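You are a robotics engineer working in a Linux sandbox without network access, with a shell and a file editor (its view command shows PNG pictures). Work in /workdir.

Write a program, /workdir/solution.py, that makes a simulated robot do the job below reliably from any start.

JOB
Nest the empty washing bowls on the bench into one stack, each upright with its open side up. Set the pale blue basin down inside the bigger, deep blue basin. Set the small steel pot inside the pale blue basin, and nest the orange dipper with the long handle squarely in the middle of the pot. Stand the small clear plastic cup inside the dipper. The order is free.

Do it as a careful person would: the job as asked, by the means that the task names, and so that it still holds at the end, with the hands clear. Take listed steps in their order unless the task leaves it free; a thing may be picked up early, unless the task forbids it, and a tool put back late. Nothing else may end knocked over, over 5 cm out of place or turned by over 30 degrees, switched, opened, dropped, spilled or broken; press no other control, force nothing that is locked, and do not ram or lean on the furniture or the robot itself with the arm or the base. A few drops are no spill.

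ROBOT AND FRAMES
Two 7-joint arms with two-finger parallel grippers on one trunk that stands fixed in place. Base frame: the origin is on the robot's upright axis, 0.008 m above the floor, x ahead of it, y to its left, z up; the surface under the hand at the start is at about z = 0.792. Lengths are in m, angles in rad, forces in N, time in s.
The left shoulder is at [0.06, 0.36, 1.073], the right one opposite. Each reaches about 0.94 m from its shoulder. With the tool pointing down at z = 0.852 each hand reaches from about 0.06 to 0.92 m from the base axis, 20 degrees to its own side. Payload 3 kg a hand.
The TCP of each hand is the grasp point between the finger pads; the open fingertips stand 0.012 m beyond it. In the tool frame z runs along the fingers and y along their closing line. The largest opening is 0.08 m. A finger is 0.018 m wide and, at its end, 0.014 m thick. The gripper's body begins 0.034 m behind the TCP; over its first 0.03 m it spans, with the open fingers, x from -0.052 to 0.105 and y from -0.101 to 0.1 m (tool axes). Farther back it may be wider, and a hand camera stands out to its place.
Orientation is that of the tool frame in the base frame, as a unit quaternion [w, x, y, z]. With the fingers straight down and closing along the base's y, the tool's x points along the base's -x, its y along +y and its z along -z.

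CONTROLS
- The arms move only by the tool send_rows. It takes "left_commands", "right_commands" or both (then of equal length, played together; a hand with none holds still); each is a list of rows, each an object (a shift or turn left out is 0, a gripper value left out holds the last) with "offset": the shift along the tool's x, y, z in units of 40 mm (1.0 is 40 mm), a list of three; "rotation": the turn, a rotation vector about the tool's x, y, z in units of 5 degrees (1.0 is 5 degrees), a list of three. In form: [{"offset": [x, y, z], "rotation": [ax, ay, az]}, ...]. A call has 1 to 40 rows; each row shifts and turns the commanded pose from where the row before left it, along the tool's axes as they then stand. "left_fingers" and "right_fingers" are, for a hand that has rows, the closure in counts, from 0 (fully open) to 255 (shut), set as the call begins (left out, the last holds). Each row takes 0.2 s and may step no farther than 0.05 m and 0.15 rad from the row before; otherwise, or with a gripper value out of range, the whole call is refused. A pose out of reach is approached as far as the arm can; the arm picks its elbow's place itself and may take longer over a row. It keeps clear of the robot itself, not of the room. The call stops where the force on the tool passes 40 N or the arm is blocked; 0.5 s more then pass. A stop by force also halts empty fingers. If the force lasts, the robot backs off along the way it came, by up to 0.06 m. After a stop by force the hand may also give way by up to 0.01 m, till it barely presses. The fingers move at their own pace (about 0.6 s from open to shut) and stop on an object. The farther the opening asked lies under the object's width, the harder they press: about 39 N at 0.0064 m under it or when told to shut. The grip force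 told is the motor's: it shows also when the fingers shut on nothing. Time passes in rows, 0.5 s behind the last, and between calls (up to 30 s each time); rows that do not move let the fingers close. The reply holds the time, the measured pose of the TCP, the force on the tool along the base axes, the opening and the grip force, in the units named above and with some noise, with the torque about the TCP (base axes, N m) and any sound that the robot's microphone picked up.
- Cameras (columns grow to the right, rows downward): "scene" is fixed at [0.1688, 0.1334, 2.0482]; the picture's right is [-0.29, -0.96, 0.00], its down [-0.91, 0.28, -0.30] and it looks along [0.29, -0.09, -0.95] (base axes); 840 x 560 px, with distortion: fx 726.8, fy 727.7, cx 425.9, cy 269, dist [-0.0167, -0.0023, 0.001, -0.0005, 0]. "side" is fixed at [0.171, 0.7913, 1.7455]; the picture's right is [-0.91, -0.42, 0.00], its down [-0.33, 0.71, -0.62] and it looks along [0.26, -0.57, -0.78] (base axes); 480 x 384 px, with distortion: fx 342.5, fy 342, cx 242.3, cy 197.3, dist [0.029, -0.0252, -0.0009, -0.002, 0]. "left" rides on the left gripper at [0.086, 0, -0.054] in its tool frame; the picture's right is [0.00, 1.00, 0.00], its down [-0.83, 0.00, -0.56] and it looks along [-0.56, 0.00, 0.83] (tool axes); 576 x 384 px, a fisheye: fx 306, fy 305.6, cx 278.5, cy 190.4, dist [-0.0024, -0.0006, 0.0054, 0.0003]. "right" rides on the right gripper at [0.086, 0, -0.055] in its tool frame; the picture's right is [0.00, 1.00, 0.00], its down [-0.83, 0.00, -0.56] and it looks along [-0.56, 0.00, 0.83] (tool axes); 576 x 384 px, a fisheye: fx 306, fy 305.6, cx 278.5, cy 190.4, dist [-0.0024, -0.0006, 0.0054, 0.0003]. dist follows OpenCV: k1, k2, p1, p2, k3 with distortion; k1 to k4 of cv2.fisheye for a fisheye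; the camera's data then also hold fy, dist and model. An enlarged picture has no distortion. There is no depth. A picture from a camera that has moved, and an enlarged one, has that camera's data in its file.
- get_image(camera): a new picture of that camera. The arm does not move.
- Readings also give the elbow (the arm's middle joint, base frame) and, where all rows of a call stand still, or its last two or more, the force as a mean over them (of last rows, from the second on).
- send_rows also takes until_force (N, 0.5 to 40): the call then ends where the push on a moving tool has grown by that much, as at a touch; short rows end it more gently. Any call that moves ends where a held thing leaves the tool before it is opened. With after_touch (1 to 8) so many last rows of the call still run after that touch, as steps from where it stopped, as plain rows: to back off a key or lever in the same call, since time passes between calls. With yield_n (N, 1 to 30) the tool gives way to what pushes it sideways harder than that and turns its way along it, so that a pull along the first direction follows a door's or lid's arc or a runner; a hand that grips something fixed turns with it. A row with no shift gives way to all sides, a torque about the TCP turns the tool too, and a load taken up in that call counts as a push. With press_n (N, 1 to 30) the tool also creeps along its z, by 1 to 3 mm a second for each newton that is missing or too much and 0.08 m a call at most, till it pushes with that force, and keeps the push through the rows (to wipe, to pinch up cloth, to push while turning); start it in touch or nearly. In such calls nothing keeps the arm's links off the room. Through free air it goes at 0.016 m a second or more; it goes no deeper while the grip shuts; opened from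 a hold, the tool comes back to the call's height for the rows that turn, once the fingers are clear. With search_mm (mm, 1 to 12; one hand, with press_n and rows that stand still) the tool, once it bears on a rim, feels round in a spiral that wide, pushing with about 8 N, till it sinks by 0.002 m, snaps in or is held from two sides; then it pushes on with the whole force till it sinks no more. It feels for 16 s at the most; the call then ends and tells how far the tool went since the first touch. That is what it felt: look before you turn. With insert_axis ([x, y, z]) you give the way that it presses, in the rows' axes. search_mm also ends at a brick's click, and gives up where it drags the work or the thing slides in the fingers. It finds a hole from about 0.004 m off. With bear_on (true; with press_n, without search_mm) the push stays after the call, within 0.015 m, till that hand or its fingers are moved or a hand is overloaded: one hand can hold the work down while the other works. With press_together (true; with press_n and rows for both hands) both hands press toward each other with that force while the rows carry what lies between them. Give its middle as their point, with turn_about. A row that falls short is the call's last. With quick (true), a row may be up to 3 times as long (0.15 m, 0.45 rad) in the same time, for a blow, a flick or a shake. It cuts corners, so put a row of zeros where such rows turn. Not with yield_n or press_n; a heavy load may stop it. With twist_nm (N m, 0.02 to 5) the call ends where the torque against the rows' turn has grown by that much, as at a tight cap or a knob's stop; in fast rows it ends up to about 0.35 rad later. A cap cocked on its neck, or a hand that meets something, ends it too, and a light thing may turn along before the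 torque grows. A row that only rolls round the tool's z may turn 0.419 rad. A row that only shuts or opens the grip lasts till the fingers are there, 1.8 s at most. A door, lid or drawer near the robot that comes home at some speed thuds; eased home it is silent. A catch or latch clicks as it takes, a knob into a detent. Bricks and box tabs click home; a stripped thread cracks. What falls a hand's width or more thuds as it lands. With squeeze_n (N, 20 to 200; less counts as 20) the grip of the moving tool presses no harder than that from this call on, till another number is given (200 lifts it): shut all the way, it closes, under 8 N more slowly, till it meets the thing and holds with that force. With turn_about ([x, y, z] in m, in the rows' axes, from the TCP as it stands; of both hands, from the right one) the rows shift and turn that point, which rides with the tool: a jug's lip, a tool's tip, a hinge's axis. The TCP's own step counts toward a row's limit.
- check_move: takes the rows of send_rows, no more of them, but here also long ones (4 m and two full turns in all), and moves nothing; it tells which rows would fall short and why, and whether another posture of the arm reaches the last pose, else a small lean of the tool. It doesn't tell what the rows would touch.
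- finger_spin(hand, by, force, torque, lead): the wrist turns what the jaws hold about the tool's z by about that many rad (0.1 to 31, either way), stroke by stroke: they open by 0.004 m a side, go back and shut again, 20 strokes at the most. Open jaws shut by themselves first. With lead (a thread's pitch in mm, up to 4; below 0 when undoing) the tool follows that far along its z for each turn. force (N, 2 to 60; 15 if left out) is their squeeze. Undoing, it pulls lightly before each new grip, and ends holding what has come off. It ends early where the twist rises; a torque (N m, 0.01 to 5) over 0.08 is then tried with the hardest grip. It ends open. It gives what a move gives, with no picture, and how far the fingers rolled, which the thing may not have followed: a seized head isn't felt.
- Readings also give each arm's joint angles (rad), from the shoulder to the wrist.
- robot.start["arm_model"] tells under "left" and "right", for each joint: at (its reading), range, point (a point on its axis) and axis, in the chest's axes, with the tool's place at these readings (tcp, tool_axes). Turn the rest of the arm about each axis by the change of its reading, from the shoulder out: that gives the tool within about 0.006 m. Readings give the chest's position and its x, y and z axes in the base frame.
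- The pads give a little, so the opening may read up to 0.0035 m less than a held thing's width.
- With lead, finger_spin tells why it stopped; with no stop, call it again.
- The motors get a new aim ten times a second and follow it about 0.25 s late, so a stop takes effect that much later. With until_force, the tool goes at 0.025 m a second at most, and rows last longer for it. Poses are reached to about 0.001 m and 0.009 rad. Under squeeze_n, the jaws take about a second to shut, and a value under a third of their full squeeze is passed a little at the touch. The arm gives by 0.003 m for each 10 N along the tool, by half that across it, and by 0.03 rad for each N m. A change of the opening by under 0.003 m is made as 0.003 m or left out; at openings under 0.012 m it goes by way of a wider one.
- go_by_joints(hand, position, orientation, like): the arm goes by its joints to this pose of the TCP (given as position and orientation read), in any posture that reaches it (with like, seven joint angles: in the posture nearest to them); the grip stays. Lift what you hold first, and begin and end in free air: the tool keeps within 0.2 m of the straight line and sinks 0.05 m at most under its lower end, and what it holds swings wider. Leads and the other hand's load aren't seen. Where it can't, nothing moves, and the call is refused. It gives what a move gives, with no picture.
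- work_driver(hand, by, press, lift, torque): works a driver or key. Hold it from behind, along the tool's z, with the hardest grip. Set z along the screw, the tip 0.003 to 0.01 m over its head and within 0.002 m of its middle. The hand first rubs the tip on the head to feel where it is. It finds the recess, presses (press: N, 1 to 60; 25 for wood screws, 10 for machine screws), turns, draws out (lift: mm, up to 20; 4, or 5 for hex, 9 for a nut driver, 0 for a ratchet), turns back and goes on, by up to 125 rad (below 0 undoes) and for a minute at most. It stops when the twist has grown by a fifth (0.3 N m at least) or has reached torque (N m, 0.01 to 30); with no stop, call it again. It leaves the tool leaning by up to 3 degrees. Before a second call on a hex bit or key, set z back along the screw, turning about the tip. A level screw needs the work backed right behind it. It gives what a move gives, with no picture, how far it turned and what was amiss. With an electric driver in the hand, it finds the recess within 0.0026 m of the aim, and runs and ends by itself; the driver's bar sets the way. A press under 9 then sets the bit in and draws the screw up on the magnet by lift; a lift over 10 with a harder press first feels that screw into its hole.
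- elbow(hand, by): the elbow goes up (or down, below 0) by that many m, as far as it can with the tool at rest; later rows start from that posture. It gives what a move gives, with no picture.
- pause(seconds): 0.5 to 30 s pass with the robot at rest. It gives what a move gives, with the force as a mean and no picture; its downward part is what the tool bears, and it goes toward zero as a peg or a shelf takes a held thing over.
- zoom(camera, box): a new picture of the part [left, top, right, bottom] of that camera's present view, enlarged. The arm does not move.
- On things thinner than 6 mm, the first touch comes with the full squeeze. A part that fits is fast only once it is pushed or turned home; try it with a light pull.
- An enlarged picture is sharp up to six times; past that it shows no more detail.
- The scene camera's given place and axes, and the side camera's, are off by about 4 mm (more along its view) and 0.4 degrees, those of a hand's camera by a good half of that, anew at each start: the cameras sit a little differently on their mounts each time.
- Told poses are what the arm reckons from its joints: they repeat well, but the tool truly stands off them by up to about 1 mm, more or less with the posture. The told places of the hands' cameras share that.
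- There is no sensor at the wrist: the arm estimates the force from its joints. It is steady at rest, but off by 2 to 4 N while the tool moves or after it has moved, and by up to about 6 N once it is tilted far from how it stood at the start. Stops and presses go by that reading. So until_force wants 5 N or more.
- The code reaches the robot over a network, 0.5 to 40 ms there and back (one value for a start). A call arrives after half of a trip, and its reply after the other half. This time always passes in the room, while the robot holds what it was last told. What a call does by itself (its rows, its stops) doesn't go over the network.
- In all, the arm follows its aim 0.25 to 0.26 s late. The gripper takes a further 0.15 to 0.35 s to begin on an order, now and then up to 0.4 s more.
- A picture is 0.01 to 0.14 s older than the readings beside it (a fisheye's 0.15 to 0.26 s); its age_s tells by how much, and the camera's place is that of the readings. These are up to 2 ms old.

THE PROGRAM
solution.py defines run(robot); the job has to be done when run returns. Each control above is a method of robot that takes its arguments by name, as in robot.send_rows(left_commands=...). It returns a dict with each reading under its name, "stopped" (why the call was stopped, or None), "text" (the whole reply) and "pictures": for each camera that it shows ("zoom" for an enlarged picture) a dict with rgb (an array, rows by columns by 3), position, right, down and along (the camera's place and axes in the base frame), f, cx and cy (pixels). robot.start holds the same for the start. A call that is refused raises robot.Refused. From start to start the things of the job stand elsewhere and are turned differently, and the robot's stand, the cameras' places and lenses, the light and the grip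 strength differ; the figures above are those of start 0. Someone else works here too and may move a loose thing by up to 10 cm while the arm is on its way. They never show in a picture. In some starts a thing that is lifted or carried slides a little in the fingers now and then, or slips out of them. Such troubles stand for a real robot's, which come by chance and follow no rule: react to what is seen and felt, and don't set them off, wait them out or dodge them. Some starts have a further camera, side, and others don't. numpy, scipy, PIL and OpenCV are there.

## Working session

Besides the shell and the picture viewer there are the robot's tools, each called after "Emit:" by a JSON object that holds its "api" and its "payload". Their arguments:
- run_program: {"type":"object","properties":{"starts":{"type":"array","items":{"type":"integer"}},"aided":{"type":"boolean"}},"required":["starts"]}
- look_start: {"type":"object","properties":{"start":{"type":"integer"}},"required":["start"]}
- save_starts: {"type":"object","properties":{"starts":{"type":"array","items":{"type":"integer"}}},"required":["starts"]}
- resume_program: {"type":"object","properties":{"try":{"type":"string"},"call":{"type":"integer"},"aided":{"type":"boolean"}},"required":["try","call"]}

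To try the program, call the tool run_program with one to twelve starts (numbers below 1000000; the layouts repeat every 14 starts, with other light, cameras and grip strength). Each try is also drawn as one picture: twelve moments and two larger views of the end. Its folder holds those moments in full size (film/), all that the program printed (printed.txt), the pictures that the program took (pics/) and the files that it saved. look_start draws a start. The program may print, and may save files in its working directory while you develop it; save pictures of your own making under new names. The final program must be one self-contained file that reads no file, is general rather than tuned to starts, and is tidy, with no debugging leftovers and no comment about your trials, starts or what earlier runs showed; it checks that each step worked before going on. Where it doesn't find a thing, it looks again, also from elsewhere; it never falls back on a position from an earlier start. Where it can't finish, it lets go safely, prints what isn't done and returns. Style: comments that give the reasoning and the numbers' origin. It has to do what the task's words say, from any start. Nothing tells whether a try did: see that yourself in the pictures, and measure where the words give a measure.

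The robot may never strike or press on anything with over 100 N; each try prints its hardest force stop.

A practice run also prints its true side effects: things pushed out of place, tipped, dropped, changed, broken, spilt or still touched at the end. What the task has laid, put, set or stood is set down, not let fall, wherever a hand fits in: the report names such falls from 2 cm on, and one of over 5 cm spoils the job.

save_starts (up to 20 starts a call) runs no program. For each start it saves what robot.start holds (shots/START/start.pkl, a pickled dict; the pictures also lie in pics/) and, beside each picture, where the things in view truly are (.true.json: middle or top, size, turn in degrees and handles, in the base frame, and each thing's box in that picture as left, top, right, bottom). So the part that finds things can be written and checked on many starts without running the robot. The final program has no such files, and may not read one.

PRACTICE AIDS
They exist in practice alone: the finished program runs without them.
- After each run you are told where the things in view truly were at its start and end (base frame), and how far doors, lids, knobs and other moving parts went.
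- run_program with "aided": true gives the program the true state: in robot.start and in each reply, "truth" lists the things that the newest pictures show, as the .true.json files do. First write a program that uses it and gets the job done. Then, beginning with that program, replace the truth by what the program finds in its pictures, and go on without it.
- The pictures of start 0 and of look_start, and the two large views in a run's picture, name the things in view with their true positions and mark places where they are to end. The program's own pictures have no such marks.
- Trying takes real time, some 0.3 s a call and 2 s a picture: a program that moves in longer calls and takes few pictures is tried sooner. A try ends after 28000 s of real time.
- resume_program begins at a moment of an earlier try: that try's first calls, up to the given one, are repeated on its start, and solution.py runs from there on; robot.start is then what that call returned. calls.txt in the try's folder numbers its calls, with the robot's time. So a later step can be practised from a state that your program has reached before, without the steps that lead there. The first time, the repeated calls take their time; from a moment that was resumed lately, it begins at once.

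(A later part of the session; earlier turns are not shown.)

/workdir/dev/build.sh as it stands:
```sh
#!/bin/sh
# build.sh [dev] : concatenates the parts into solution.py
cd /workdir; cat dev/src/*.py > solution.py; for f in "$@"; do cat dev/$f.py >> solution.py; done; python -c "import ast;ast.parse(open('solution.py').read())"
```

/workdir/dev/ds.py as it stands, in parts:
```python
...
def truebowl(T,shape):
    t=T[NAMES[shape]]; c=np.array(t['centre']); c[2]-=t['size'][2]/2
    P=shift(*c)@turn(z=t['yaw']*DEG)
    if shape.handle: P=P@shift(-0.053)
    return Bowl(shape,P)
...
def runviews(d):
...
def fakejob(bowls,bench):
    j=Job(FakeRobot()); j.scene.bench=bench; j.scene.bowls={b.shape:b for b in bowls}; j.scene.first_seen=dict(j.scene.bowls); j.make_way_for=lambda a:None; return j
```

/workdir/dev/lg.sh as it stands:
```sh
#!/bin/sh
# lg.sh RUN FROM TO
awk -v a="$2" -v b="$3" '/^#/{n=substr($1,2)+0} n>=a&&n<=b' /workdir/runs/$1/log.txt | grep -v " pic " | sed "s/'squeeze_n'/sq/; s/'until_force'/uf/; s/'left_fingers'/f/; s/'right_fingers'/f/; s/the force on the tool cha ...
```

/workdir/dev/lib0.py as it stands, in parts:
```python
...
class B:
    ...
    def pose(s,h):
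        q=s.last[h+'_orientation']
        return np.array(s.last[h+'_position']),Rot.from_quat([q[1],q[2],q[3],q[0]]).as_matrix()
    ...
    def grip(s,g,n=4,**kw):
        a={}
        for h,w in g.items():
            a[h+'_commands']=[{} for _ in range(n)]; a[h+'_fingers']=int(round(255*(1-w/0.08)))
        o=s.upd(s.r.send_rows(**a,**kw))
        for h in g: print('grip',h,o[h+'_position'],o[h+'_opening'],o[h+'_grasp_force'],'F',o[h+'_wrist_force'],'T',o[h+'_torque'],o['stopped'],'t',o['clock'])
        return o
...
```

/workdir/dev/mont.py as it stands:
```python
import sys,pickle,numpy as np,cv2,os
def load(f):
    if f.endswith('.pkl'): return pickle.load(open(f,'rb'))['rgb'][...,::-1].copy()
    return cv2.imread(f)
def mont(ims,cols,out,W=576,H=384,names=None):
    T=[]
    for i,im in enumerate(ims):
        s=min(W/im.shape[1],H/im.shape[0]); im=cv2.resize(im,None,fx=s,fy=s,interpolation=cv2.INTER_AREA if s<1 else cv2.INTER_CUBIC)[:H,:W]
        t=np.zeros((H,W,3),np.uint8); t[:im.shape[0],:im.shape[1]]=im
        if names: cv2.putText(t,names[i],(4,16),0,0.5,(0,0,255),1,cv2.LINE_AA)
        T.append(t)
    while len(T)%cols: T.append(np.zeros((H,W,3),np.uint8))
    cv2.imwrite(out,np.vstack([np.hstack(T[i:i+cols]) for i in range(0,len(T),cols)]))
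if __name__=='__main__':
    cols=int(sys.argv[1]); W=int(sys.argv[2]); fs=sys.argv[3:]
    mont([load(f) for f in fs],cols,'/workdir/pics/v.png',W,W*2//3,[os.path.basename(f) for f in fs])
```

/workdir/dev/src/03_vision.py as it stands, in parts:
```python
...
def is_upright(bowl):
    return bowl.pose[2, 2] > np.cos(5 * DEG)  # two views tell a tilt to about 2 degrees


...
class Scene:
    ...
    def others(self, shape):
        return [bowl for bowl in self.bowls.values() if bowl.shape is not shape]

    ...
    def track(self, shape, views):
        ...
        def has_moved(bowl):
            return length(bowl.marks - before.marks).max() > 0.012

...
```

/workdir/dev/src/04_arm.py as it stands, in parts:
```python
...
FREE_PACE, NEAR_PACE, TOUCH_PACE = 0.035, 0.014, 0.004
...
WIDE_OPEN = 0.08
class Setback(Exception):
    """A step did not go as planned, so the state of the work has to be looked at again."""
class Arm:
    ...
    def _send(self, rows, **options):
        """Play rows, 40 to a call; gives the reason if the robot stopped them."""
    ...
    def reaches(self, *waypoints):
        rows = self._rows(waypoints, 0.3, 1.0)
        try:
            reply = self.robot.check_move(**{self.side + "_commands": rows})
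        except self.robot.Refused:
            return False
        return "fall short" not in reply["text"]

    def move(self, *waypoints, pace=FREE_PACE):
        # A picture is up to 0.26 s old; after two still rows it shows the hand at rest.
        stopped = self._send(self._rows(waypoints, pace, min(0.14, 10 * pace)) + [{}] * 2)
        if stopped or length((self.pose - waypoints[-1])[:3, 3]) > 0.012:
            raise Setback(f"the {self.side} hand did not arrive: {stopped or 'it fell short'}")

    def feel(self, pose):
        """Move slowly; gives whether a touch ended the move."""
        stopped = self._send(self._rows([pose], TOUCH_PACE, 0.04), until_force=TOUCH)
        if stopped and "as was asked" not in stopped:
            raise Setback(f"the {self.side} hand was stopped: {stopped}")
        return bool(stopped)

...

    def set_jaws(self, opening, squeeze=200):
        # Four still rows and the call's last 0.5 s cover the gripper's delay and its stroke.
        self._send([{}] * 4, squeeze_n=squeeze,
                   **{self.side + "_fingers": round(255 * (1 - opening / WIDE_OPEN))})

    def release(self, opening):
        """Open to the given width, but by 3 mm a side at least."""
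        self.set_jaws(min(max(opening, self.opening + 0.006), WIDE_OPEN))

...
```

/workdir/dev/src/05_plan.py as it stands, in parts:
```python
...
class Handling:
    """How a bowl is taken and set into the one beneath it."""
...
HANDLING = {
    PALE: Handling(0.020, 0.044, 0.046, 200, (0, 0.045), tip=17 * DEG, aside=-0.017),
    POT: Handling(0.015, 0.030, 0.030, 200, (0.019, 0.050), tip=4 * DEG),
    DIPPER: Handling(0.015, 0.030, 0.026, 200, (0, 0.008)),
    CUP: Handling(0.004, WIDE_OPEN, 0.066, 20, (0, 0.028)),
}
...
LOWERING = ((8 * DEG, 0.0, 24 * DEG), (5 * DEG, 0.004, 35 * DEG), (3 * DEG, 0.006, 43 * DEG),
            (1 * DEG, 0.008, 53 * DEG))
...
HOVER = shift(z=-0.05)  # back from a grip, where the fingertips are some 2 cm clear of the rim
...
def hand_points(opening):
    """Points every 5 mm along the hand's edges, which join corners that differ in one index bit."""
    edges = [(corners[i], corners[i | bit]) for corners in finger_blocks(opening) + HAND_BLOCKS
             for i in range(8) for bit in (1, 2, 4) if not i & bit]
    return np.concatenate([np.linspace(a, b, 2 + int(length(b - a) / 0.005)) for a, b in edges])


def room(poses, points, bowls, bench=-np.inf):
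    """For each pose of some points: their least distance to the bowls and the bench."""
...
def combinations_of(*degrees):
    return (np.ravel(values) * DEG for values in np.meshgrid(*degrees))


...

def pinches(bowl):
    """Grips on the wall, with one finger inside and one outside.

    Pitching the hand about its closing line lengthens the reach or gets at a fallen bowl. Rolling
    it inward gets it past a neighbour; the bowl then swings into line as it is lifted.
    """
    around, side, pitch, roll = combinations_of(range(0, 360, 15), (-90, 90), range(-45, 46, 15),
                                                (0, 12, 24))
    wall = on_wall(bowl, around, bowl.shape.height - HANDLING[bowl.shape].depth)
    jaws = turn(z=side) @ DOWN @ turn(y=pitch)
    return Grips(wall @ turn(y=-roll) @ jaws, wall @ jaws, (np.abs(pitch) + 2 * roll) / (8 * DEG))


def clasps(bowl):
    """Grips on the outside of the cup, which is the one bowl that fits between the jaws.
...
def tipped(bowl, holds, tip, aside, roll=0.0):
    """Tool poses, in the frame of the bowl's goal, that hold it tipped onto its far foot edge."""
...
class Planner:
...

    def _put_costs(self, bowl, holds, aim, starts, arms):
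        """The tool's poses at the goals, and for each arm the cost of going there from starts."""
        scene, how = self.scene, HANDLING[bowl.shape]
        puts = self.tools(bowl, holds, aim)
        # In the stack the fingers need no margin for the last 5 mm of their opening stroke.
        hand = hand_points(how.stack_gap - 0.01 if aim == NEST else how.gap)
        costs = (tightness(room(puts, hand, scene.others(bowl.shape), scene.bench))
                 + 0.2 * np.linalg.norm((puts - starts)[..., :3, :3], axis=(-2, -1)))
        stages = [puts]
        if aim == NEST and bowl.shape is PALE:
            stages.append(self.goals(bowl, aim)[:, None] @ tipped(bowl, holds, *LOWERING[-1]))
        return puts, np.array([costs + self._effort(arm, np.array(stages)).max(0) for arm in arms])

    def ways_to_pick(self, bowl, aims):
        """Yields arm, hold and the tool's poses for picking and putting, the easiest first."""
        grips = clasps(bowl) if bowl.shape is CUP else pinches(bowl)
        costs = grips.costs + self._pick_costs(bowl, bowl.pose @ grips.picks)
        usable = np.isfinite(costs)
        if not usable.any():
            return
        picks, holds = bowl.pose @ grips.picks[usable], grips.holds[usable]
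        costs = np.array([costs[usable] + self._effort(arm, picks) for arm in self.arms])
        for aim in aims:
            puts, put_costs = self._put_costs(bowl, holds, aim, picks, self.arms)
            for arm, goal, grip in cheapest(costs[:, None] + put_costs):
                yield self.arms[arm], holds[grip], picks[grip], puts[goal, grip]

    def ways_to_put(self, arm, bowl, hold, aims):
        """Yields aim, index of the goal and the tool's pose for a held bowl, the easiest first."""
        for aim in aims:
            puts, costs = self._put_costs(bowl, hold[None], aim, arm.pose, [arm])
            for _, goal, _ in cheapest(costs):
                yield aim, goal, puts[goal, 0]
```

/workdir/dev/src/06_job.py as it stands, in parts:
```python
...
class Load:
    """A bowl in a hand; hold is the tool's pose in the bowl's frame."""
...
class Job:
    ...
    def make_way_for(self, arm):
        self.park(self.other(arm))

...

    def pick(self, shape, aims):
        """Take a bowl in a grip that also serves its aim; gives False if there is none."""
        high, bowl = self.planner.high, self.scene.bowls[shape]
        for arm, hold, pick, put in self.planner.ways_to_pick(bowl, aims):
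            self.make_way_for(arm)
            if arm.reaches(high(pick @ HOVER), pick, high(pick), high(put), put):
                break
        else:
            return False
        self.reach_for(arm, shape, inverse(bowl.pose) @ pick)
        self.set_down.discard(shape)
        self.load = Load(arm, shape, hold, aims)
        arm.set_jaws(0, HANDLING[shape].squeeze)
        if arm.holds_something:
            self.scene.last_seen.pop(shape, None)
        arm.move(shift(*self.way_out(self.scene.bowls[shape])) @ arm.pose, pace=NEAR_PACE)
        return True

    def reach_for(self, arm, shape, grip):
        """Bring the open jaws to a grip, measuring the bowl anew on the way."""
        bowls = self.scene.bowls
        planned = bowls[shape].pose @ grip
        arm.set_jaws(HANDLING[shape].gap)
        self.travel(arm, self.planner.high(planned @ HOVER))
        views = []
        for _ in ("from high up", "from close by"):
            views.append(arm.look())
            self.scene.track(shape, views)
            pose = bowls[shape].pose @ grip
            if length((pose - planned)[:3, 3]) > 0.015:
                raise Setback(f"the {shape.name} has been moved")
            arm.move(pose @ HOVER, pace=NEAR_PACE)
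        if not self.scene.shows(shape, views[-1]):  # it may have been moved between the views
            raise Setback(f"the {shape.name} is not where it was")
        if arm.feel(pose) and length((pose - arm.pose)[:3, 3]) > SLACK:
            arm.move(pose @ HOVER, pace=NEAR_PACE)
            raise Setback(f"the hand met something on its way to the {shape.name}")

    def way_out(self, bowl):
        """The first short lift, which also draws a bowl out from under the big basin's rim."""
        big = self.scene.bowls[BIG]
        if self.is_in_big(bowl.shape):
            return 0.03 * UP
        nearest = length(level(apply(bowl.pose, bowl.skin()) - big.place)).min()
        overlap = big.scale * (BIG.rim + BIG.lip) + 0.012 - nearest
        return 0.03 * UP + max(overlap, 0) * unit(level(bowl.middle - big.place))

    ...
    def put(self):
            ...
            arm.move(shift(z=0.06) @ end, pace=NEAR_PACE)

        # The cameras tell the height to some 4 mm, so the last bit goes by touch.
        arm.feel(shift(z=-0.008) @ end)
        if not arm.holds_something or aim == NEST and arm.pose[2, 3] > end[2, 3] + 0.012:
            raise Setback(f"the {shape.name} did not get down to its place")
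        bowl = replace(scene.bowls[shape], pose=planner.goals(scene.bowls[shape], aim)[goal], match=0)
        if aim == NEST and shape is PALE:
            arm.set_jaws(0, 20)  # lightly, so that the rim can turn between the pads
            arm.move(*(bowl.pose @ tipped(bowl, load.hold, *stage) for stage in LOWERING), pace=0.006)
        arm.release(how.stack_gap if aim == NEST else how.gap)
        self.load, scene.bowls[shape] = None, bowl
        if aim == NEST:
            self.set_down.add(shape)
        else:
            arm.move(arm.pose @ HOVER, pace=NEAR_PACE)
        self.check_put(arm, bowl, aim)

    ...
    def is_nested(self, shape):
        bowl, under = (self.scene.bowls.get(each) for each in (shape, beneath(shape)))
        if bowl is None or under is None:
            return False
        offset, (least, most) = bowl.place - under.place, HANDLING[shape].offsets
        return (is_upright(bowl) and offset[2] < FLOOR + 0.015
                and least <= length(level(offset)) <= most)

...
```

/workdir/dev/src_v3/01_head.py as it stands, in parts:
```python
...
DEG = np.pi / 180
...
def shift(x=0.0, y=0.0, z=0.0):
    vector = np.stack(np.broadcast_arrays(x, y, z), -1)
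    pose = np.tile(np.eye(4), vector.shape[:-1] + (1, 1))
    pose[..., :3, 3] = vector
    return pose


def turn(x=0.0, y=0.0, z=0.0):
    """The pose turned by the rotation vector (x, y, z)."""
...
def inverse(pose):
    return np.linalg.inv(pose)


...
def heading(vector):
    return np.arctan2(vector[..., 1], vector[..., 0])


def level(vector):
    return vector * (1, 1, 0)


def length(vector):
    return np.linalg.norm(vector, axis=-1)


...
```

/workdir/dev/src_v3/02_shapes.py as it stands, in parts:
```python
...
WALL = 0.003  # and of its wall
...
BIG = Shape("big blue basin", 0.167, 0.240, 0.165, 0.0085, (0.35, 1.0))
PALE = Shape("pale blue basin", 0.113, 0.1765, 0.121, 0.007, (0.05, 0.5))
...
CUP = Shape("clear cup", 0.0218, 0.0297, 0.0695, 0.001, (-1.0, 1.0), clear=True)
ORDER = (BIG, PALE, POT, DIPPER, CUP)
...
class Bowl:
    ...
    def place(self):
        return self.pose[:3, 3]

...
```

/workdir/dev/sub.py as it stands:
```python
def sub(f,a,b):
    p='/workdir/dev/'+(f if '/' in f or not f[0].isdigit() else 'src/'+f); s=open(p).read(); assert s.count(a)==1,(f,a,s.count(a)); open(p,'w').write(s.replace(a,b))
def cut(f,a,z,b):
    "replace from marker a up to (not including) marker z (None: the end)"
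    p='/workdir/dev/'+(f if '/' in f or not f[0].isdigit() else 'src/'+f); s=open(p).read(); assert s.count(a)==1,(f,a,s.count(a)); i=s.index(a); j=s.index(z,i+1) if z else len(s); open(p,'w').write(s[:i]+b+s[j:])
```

```bash
cd /workdir/dev && python - <<'E'
from sub import *
sub('05_plan.py','PALE: Handling(0.020, 0.044, 0.046, 200, (0, 0.045), tip=17 * DEG, aside=-0.017)','PALE: Handling(0.016, 0.044, 0.044, 200, (0, 0.045), tip=15.5 * DEG, aside=-0.013)')
sub('05_plan.py','def _put_costs(self, bowl, holds, aim, starts, arms):','def _put_costs(self, bowl, holds, aim, starts, arms, leeway=0.0):')
sub('05_plan.py','scene.others(bowl.shape), scene.bench))\n                 + 0.2','scene.others(bowl.shape), scene.bench) + leeway)\n                 + 0.2')
sub('05_plan.py','''            puts, costs = self._put_costs(bowl, hold[None], aim, arm.pose, [arm])
''','''            # A hold is never quite as planned, and the end of the way goes by touch anyway.
            puts, costs = self._put_costs(bowl, hold[None], aim, arm.pose, [arm], leeway=0.004)
''')
cut('05_plan.py','def pinches(bowl):','    wall = on_wall','''def pinches(bowl, rolls):
    """Grips on the wall, with one finger inside and one outside.

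    Pitching the hand about its closing line lengthens the reach or gets at a fallen bowl. Rolling
    it inward gets it past a neighbour; the bowl then swings into line as it is lifted.
    """
    around, side, pitch, roll = combinations_of(range(0, 360, 15), (-90, 90), range(-45, 46, 15),
                                                rolls)
''')
sub('05_plan.py','''    def ways_to_pick(self, bowl, aims):
        """Yields arm, hold and the tool's poses for picking and putting, the easiest first."""
        grips = clasps(bowl) if bowl.shape is CUP else pinches(bowl)
''','''    def ways_to_pick(self, bowl, grips, aims):
        """Yields arm, hold and the tool's poses for picking and putting, the easiest first."""
''')
cut('04_arm.py','    def set_jaws(','    def release','''    def set_jaws(self, opening, squeeze=200):
        # Four still rows and the call's last 0.5 s cover the gripper's delay and its stroke.
        # A stop by force halts the fingers, too, so then the order is given once more.
        fingers = {self.side + "_fingers": round(255 * (1 - opening / WIDE_OPEN))}
        if all(self._send([{}] * 4, squeeze_n=squeeze, **fingers) for _ in range(2)):
            raise Setback(f"the {self.side} jaws were stopped")

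''')
cut('06_job.py','    def pick(self, shape, aims):','    def reach_for','''    def pick(self, shape, aims):
        """Take a bowl in a grip that also serves its aim; gives False if there is none."""
        high, bowl = self.planner.high, self.scene.bowls[shape]
        sunk = shape is PALE and self.is_nested(shape)
        rolls = [LOWERING[-1][2] / DEG] if sunk else [0, 12, 24]
        grips = clasps(bowl) if shape is CUP else pinches(bowl, rolls)
        for arm, hold, pick, put in self.planner.ways_to_pick(bowl, grips, aims):
            self.make_way_for(arm)
            if arm.reaches(high(pick @ HOVER), pick, high(pick), high(put), put):
                break
        else:
            return False
        self.reach_for(arm, shape, inverse(bowl.pose) @ pick)
        self.set_down.discard(shape)
        self.load = Load(arm, shape, hold, aims)
        if sunk:
            self.raise_near_side()
        self.grip(afresh=not sunk)
        arm.move(shift(*self.way_out(self.scene.bowls[shape])) @ arm.pose, pace=NEAR_PACE)
        return True

''')
sub('06_job.py','''    def way_out(self, bowl):''','''    def grip(self, afresh):
        arm, bowl = self.load.arm, self.scene.bowls[self.load.shape]
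        how = HANDLING[bowl.shape]
        arm.set_jaws(0, how.squeeze)
        # Jaws that stay wider than the wall is thick sit on a crease between its flat sides, where
        # the wide basin's weight can twist it out. The middle of a side is about 7 degrees on.
        if afresh and bowl.shape is PALE and is_upright(bowl) and arm.opening > 1.1 * WALL:
            arm.set_jaws(how.gap)
            arm.feel(bowl.pose @ turn(z=7 * DEG) @ inverse(bowl.pose) @ arm.pose)
            arm.set_jaws(0, how.squeeze)
        if arm.holds_something:
            self.scene.last_seen.pop(bowl.shape, None)

    def roll(self, bowl, stages):
        """Take the pale basin, which rests on its far foot edge, through stages of LOWERING."""
        arm, hold = self.load.arm, self.load.hold
        arm.set_jaws(0, 20)  # lightly, so that the rim can turn between the pads
        arm.move(*(bowl.pose @ tipped(bowl, hold, *stage) for stage in stages), pace=0.006)

    def raise_near_side(self):
        """Out of the big basin, the pale one comes the way that it goes in."""
        big, pale, how = self.scene.bowls[BIG], self.scene.bowls[PALE], HANDLING[PALE]
        centred = replace(pale, pose=shift(*level(big.place - pale.place)) @ pale.pose)
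        self.roll(centred, [*LOWERING[::-1], (how.tip, how.aside)])

    def way_out(self, bowl):''')
sub('06_job.py','''            arm.set_jaws(0, 20)  # lightly, so that the rim can turn between the pads
            arm.move(*(bowl.pose @ tipped(bowl, load.hold, *stage) for stage in LOWERING), pace=0.006)
''','''            self.roll(bowl, LOWERING)
''')
E
cat drop.py
```

```text
# ---- development only: imitates slips at random rows while chosen things are carried ----
import zlib
MAX_STEPS=90
_DROP=dict(left={DIPPER:0,CUP:3},pending=None)
_send0=Arm._send; _init0=Job.__init__
def _init(self,robot):
    _init0(self,robot); _DROP['g']=np.random.default_rng(zlib.crc32(robot.start['pictures']['left']['rgb'].tobytes()))
Job.__init__=_init
_carry0=Job.carry
def _carry(self,end):
    sh=self.load.shape
    if _DROP['left'].get(sh) and length(level(end[:3,3]-self.scene.bowls[BIG].place))<0.2:
        _DROP['left'][sh]-=1; _DROP['armed']=_DROP['g'].uniform(0.1,1.15); _DROP['shape']=sh
    _carry0(self,end)
Job.carry=_carry
def _send(self,rows,**k):
    if _DROP.get('armed') is None: return _send0(self,rows,**k)
    if _DROP['armed']>1: _DROP['armed']=(_DROP['armed']-1)*6; return _send0(self,rows,**k)
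    n=max(0,int(_DROP['armed']*(len(rows)-3))); _DROP['armed']=None
    if n: _send0(self,rows[:n],**k)
    _send0(self,rows[n:n+4],squeeze_n=200,**{self.side+'_fingers':round(255*(1-min(0.08,self.opening+(0.024 if _DROP['shape'] is PALE else 0.013))/0.08))})
    self.set_jaws(0)
    return 'forced'
Arm._send=_send
```

```bash
cd /workdir && sed -i 's/left={DIPPER:0,CUP:3}/left={PALE:1}/; s/uniform(0.1,1.15)/uniform(0.8,1.15)/' dev/drop.py && sh dev/build.sh wrap drop
```

```text
(no output)
```

Emit:
{"api": "run_program", "payload": {"starts": [33,5,47,57,52], "aided": true}}

```text
start 33: the program ran to its end; ended at 266 s after 129 calls; force stops 0; side effects: none; picture: runs/036_start33/film.png
truly, at the start (base frame, m): pale blue basin middle [0.593, -0.322, 0.874], turned -96.0 degrees; big blue basin middle [0.615, 0.148, 0.897], turned -96.0 degrees; steel pot middle [0.391, -0.149, 0.834], turned -96.0 degrees; orange water dipper middle [0.359, -0.43, 0.854], turned -96.0 degrees; clear dosing cup middle [0.558, 0.479, 0.843], turned -52.0 degrees; green spout cap middle [0.799, -0.476, 1.039], turned -106.0 degrees
truly, at the end (base frame, m): pale blue basin middle [0.594, 0.148, 0.878], turned -123.0 degrees; big blue basin middle [0.612, 0.148, 0.897], turned -96.0 degrees; steel pot middle [0.615, 0.167, 0.842], turned -94.0 degrees; orange water dipper middle [0.57, 0.139, 0.866], turned -147.0 degrees; clear dosing cup middle [0.616, 0.169, 0.859], turned -50.0 degrees; sponge middle [0.513, -0.766, 0.824]
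#49 FELL basin tilt 0 r 0.02 up 0.07 m 0.76  err [ 0.9 -0.4  1.4]

start 5: the program ran to its end; ended at 265 s after 129 calls; force stops 0; side effects: pale basin was dropped, not set down; pale blue basin was let fall 12 cm into its place; picture: runs/036_start5/film.png
truly, at the start (base frame, m): pale blue basin middle [0.593, -0.322, 0.874], turned -96.0 degrees; big blue basin middle [0.615, 0.148, 0.897], turned -96.0 degrees; steel pot middle [0.391, -0.149, 0.834], turned -96.0 degrees; orange water dipper middle [0.359, -0.43, 0.854], turned -96.0 degrees; clear dosing cup middle [0.558, 0.479, 0.843], turned -52.0 degrees
truly, at the end (base frame, m): pale blue basin middle [0.622, 0.151, 0.878], turned -102.0 degrees; big blue basin middle [0.614, 0.148, 0.897], turned -96.0 degrees; steel pot middle [0.641, 0.165, 0.842], turned -91.0 degrees; orange water dipper middle [0.596, 0.138, 0.866], turned -149.0 degrees; clear dosing cup middle [0.641, 0.166, 0.859], turned -78.0 degrees; sponge middle [0.513, -0.766, 0.824]
#49 FELL basin tilt 0 r 0.01 up 0.07 m 0.75  err [ 0.4 -2.7  2.9]

start 47: the program ran to its end; ended at 355 s after 189 calls; force stops 0; side effects: none; picture: runs/036_start47/film.png
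truly, at the start (base frame, m): pale blue basin middle [0.593, -0.322, 0.874], turned -96.0 degrees; big blue basin middle [0.615, 0.148, 0.897], turned -96.0 degrees; steel pot middle [0.391, -0.149, 0.834], turned -96.0 degrees; orange water dipper middle [0.359, -0.43, 0.854], turned -96.0 degrees; clear dosing cup middle [0.558, 0.479, 0.843], turned -52.0 degrees
truly, at the end (base frame, m): pale blue basin middle [0.618, 0.144, 0.878], turned -80.0 degrees; big blue basin middle [0.615, 0.148, 0.897], turned -96.0 degrees; steel pot middle [0.638, 0.161, 0.842], turned -82.0 degrees; orange water dipper middle [0.595, 0.13, 0.866], turned -147.0 degrees; clear dosing cup middle [0.639, 0.161, 0.859], turned -50.0 degrees; sponge middle [0.513, -0.766, 0.824]
truly, parts that move: green bench drawer slides from 0 (shut) to 330 (open) mm: 0 at the start, 0 to 0 on the way, 0 at the end; blue bench drawer slides from 0 (shut) to 330 (open) mm: 0 at the start, 0 to 0 on the way, 0 at the end
PUT pale blue basin stand | steel pot is not in sight

start 57: the program ran to its end; ended at 368 s after 195 calls; force stops 0; side effects: none; picture: runs/036_start57/film.png
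truly, at the start (base frame, m): pale blue basin middle [0.65, -0.328, 0.868], turned -95.0 degrees; big blue basin middle [0.737, 0.189, 0.891], turned -4.0 degrees; steel pot middle [0.445, -0.158, 0.828], turned -95.0 degrees; orange water dipper middle [0.419, -0.44, 0.848], turned -95.0 degrees; clear dosing cup middle [0.64, 0.562, 0.837], turned 118.0 degrees; green spout cap middle [0.859, -0.478, 1.033], turned -105.0 degrees
truly, at the end (base frame, m): pale blue basin middle [0.744, 0.182, 0.872], turned -91.0 degrees; big blue basin middle [0.738, 0.189, 0.891], turned -4.0 degrees; steel pot middle [0.766, 0.198, 0.836], turned -95.0 degrees; orange water dipper middle [0.731, 0.16, 0.86], turned -131.0 degrees; clear dosing cup middle [0.767, 0.2, 0.853], turned 118.0 degrees; sponge middle [0.579, -0.773, 0.818]
truly, parts that move: spray bottle trigger turns from 0 (shut) to 20 (open) degrees: -0 at the start, -0 to -0 on the way, -0 at the end
orange dipper is not where it was | PUT orange dipper stand

start 52: the program ran to its end; ended at 277 s after 131 calls; force stops 0; side effects: pale basin was dropped, not set down; pale blue basin was let fall 13 cm into its place; picture: runs/036_start52/film.png
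truly, at the start (base frame, m): pale blue basin middle [0.603, -0.115, 0.864], turned -86.0 degrees; big blue basin middle [0.542, 0.352, 0.887], turned -86.0 degrees; steel pot middle [0.374, 0.02, 0.824], turned -86.0 degrees; orange water dipper middle [0.393, -0.263, 0.844], turned -86.0 degrees; clear dosing cup middle [0.325, 0.711, 0.833], turned 15.0 degrees; green spout cap middle [0.834, -0.23, 1.029], turned -96.0 degrees
truly, at the end (base frame, m): pale blue basin middle [0.537, 0.328, 0.868], turned 6.0 degrees; big blue basin middle [0.542, 0.351, 0.887], turned -86.0 degrees; steel pot middle [0.553, 0.349, 0.832], turned -89.0 degrees; orange water dipper middle [0.534, 0.299, 0.856], turned -109.0 degrees; clear dosing cup middle [0.551, 0.349, 0.849], turned 18.0 degrees; crumpled tissue middle [0.518, 0.749, 0.804], its own corners [[0.529, 0.697, 0.822], [0.514, 0.674, 0.798], [0.518, 0.823, 0.798], [0.525, 0.82, 0.824]], 29% lying open; sponge middle [0.603, -0.566, 0.814]
truly, parts that move: green bench drawer slides from 0 (shut) to 330 (open) mm: 0 at the start, 0 to 0 on the way, 0 at the end; yellow bench drawer slides from 0 (shut) to 330 (open) mm: 0 at the start, 0 to 0 on the way, 0 at the end
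#55 FELL basin tilt 0 r 0.02 up 0.07 m 0.76  err [1.1 0.4 3.3]
```

```bash
cd /workdir/dev && cat > t20.py <<'E'
from ds import *
np.set_printoptions(suppress=True,precision=3,linewidth=200)
for run in('036_start5','036_start52','036_start33'):
    V=runviews(run); T=V[[k for k in V.ns if k<52][-1]].truth
    B=[truebowl(T,s) for s in ORDER]; j=fakejob(B,B[0].place[2]); b=replace(B[1],pose=shift(*B[1].place)); P=j.planner
    g=pinches(b,[53]); k=np.where(g.costs==g.costs.min())[0][:24:2]; picks=b.pose@g.picks[k]; hand=hand_points(.044)
    print(run,b.place-B[0].place, heading(picks[:,:3,3]-b.place)/DEG)
    for z in(0,-.02,-.05): print(z,'big',room(picks@shift(z=z),hand,[B[0]]),'self',room(picks[:1]@shift(z=z-.004),hand,[b]))
E
python t20.py; cd ..; sh dev/lg.sh 036_start47 22 46 | grep -v search | cut -c1-140; grep -B8 "not in sight" runs/036_start47/log.txt | grep -v " pic "| cut -c1-150 | head -12
```

```text
036_start5 [0.009 0.003 0.004] [   0.   30.   60.   90.  120.  150.  180. -150. -120.  -90.  -60.  -30.]
0 big [0.001 0.001 0.003 0.005 0.007 0.009 0.011 0.011 0.01  0.008 0.005 0.003] self [-0.007]
-0.02 big [0.016 0.016 0.018 0.021 0.026 0.029 0.031 0.031 0.03  0.027 0.022 0.019] self [-0.006]
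-0.05 big [0.039 0.039 0.041 0.044 0.049 0.053 0.056 0.056 0.054 0.05  0.045 0.041] self [0.023]
036_start52 [-0.005 -0.023  0.004] [   0.   30.   60.   90.  120.  150.  180. -150. -120.  -90.  -60.  -30.]
0 big [ 0.008  0.013  0.019  0.019  0.014  0.009  0.003 -0.002 -0.005 -0.005 -0.002  0.001] self [-0.007]
-0.02 big [0.027 0.033 0.038 0.038 0.034 0.028 0.018 0.009 0.004 0.003 0.007 0.016] self [-0.006]
-0.05 big [0.05  0.06  0.067 0.068 0.058 0.048 0.04  0.031 0.026 0.026 0.03  0.039] self [0.023]
036_start33 [-0.018  0.     0.004] [   0.   30.   60.   90.  120.  150.  180. -150. -120.  -90.  -60.  -30.]
0 big [ 0.016  0.014  0.01   0.006  0.    -0.001 -0.002 -0.001  0.     0.006  0.01   0.014] self [-0.007]
-0.02 big [0.036 0.034 0.03  0.023 0.015 0.01  0.008 0.01  0.015 0.023 0.03  0.034] self [-0.006]
-0.05 big [0.064 0.061 0.053 0.046 0.038 0.032 0.031 0.032 0.038 0.046 0.054 0.061] self [0.023]
#22 t50.8 l n13 {uf: 6} [ 0.435 -0.28 0.916] F [-0.6, 0.9, 1.7] op 0.0439 0.1 J [0.6 0.7 0.5]
#23 t52.7 l n4 {sq: 200, f: 255} [ 0.435 -0.28 0.917] F [0.9, -0.8, 2.1] op 0.0031 35.1 J [0.6 0.7 0.5]
#24 t54.2 l n5 [ 0.435 -0.28 0.946] F [0.8, 0.9, -3.6] op 0.0031 35.0 J [0.6 0.7 0.6]
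 look_at_load pale b at [ 0.593 -0.319 0.841] tilt 0.9 s 0.990 m 0.66 | err [ 1. -2.5 2.4] truetilt 1 tcp r,z 0.1625 0.1058 (0.3s)
#27 check every row is in reach
#28 t59.1 l n20 [0.452 0.146 1.116] F [0.1, 1.0, -3.6] op 0.0031 35.2 J [ 0.2 -0.6 0.3]
 look_at_load pale b at [0.612 0.138 1.007] tilt 1.4 s 0.990 m 0.64 | err [ 0.3 -6.8 0.7] truetilt 0 tcp r,z 0.1618 0.1057 (0.3s)
 track big bl at [0.615 0.143 0.81 ] tilt 0.0 s 0.998 m 0.64 | err [-0.2 -5.3 2.1] truetilt 0 (0.3s)
#31 t61.0 l n4 {sq: 200, f: 169} [0.47 0.145 1.072] F [0.1, 1.2, -0.1] op 0.027 0.0 J [ 0.2 -0.4 0.3]
#32 t63.5 l n4 {sq: 200, f: 255} [0.47 0.144 1.072] F [1.3, 1.6, 0.0] op 0.0122 34.5 J [ 0.2 -0.4 0.3]
Looking again: the left hand did not arrive: forced
 look_at_load pale b at [0.531 0.149 0.887] tilt 37.6 s 0.990 m 0.63 | err [-0.6 -1.5 5.5] truetilt 37 tcp r,z 0.1622 0.1093 (0.6s)
#35 check every row is in reach
#36 t70.1 l n27 [ 0.434 -0.279 1.044] F [-1.0, 0.1, -1.5] op 0.0117 35.0 J [0.5 0.5 0.7]
 look_at_load pale b at [ 0.592 -0.33 0.937] tilt 1.3 s 0.990 m 0.72 | err [-2.7 -5.3 3.4] truetilt 2 tcp r,z 0.1641 0.1105 (0.3s)
#39 t72.3 l n7 [ 0.434 -0.278 0.981] F [-1.4, -1.4, -1.5] op 0.0117 34.7 J [0.6 0.6 0.7]
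 look_at_load pale b at [ 0.592 -0.324 0.872] tilt 0.4 s 0.990 m 0.74 | err [-3.1 -3.4 3.9] truetilt 1 tcp r,z 0.1636 0.1097 (0.3s)
#42 t73.8 l n3 [ 0.435 -0.278 0.98 ] F [0.0, -0.8, -2.3] op 0.0117 34.7 J [0.6 0.6 0.7]
#43 t77.7 l n17 {uf: 6} [ 0.433 -0.278 0.922] F [-0.6, 0.6, -1.5] op 0.0104 34.7 STOP stopped in row 17 (left hand): TOUCH
#44 t80.2 l n4 {sq: 200, f: 115} [ 0.433 -0.278 0.92 ] F [-0.5, -0.9, -0.3] op 0.0434 0.1 J [0.6 0.7 0.6]
#45 t82.0 l n6 [ 0.396 -0.267 0.952] F [-0.1, 0.2, 0.5] op 0.0434 0.0 J [0.6 0.6 0.7]
Looking PUT pale blue basin stand
#46 t84.9 l n12 [ 0.395 -0.268 1.091] F [-0.2, -0.8, -0.5] op 0.0434 0.1 J [0.5 0.4 0.8]
    look_at_load orange at [ 0.362 -0.385  0.839] tilt 2.1 s 0.990 m 0.61 | err [-0.9 -0.7  2.4] truetilt 1 tcp r,z 0.0586 0.0686 (0.2s)
#132 check every row is in reach
#133 t248.3 r n23  [0.625 0.102 1.078] F [-0.7, 2.9, -0.7] op 0.0029 35.2  J [0.5 0.5 0.2]
    look_at_load orange at [0.637 0.159 1.01 ] tilt 0.3 s 0.990 m 0.68 | err [-1.4 -0.7  2.2] truetilt 1 tcp r,z 0.0586 0.0682 (0.2s)
    search    steel  at [0.638 0.163 0.806] tilt 0.0 s 0.984 m 0.52 | err [ 0.3  2.4 -9.7] truetilt 0 (0.2s)
    track steel  at [0.637 0.159 0.818] tilt 0.0 s 0.984 m 0.81 | err [-0.8 -1.7  2.2] truetilt 0 UNSEEN (0.3s)
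Looking again: the steel pot is not in sight
```

```bash
cd /workdir/dev && cp -r src src_v4_sunk && python - <<'E'
from sub import *
sub('05_plan.py','def pinches(bowl, rolls):','def pinches(bowl):')
sub('05_plan.py','''                                                rolls)''','''                                                (0, 12, 24))''')
sub('05_plan.py','''    def ways_to_pick(self, bowl, grips, aims):
        """Yields arm, hold and the tool's poses for picking and putting, the easiest first."""
''','''    def ways_to_pick(self, bowl, aims):
        """Yields arm, hold and the tool's poses for picking and putting, the easiest first."""
        grips = clasps(bowl) if bowl.shape is CUP else pinches(bowl)
''')
cut('06_job.py','        sunk = shape is PALE','        for arm, hold, pick','')
sub('06_job.py','ways_to_pick(bowl, grips, aims)','ways_to_pick(bowl, aims)')
sub('06_job.py','''        if sunk:
            self.raise_near_side()
        self.grip(afresh=not sunk)
''','''        self.grip(arm, self.scene.bowls[shape])
''')
cut('06_job.py','    def grip(self, afresh):','    def way_out','''    def grip(self, arm, bowl):
        how = HANDLING[bowl.shape]
        arm.set_jaws(0, how.squeeze)
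        # Jaws that stay wider than the wall is thick sit on a crease between its flat sides, where
        # the wide basin's weight can twist it out. The middle of a side is about 7 degrees on.
        if bowl.shape is PALE and is_upright(bowl) and arm.opening > 1.1 * WALL:
            arm.set_jaws(how.gap)
            arm.feel(bowl.pose @ turn(z=7 * DEG) @ inverse(bowl.pose) @ arm.pose)
            arm.set_jaws(0, how.squeeze)
        if arm.holds_something:
            self.scene.last_seen.pop(bowl.shape, None)

''')
sub('06_job.py','''            self.roll(bowl, LOWERING)
''','''            arm.set_jaws(0, 20)  # lightly, so that the rim can turn between the pads
            stages = (bowl.pose @ tipped(bowl, load.hold, *stage) for stage in LOWERING)
            arm.move(*stages, pace=0.006)
''')
sub('03_vision.py','length(bowl.marks - before.marks).max()','length(level(bowl.marks - before.marks)).max()')
E
cd ..; sh dev/build.sh wrap
```

```text
(no output)
```

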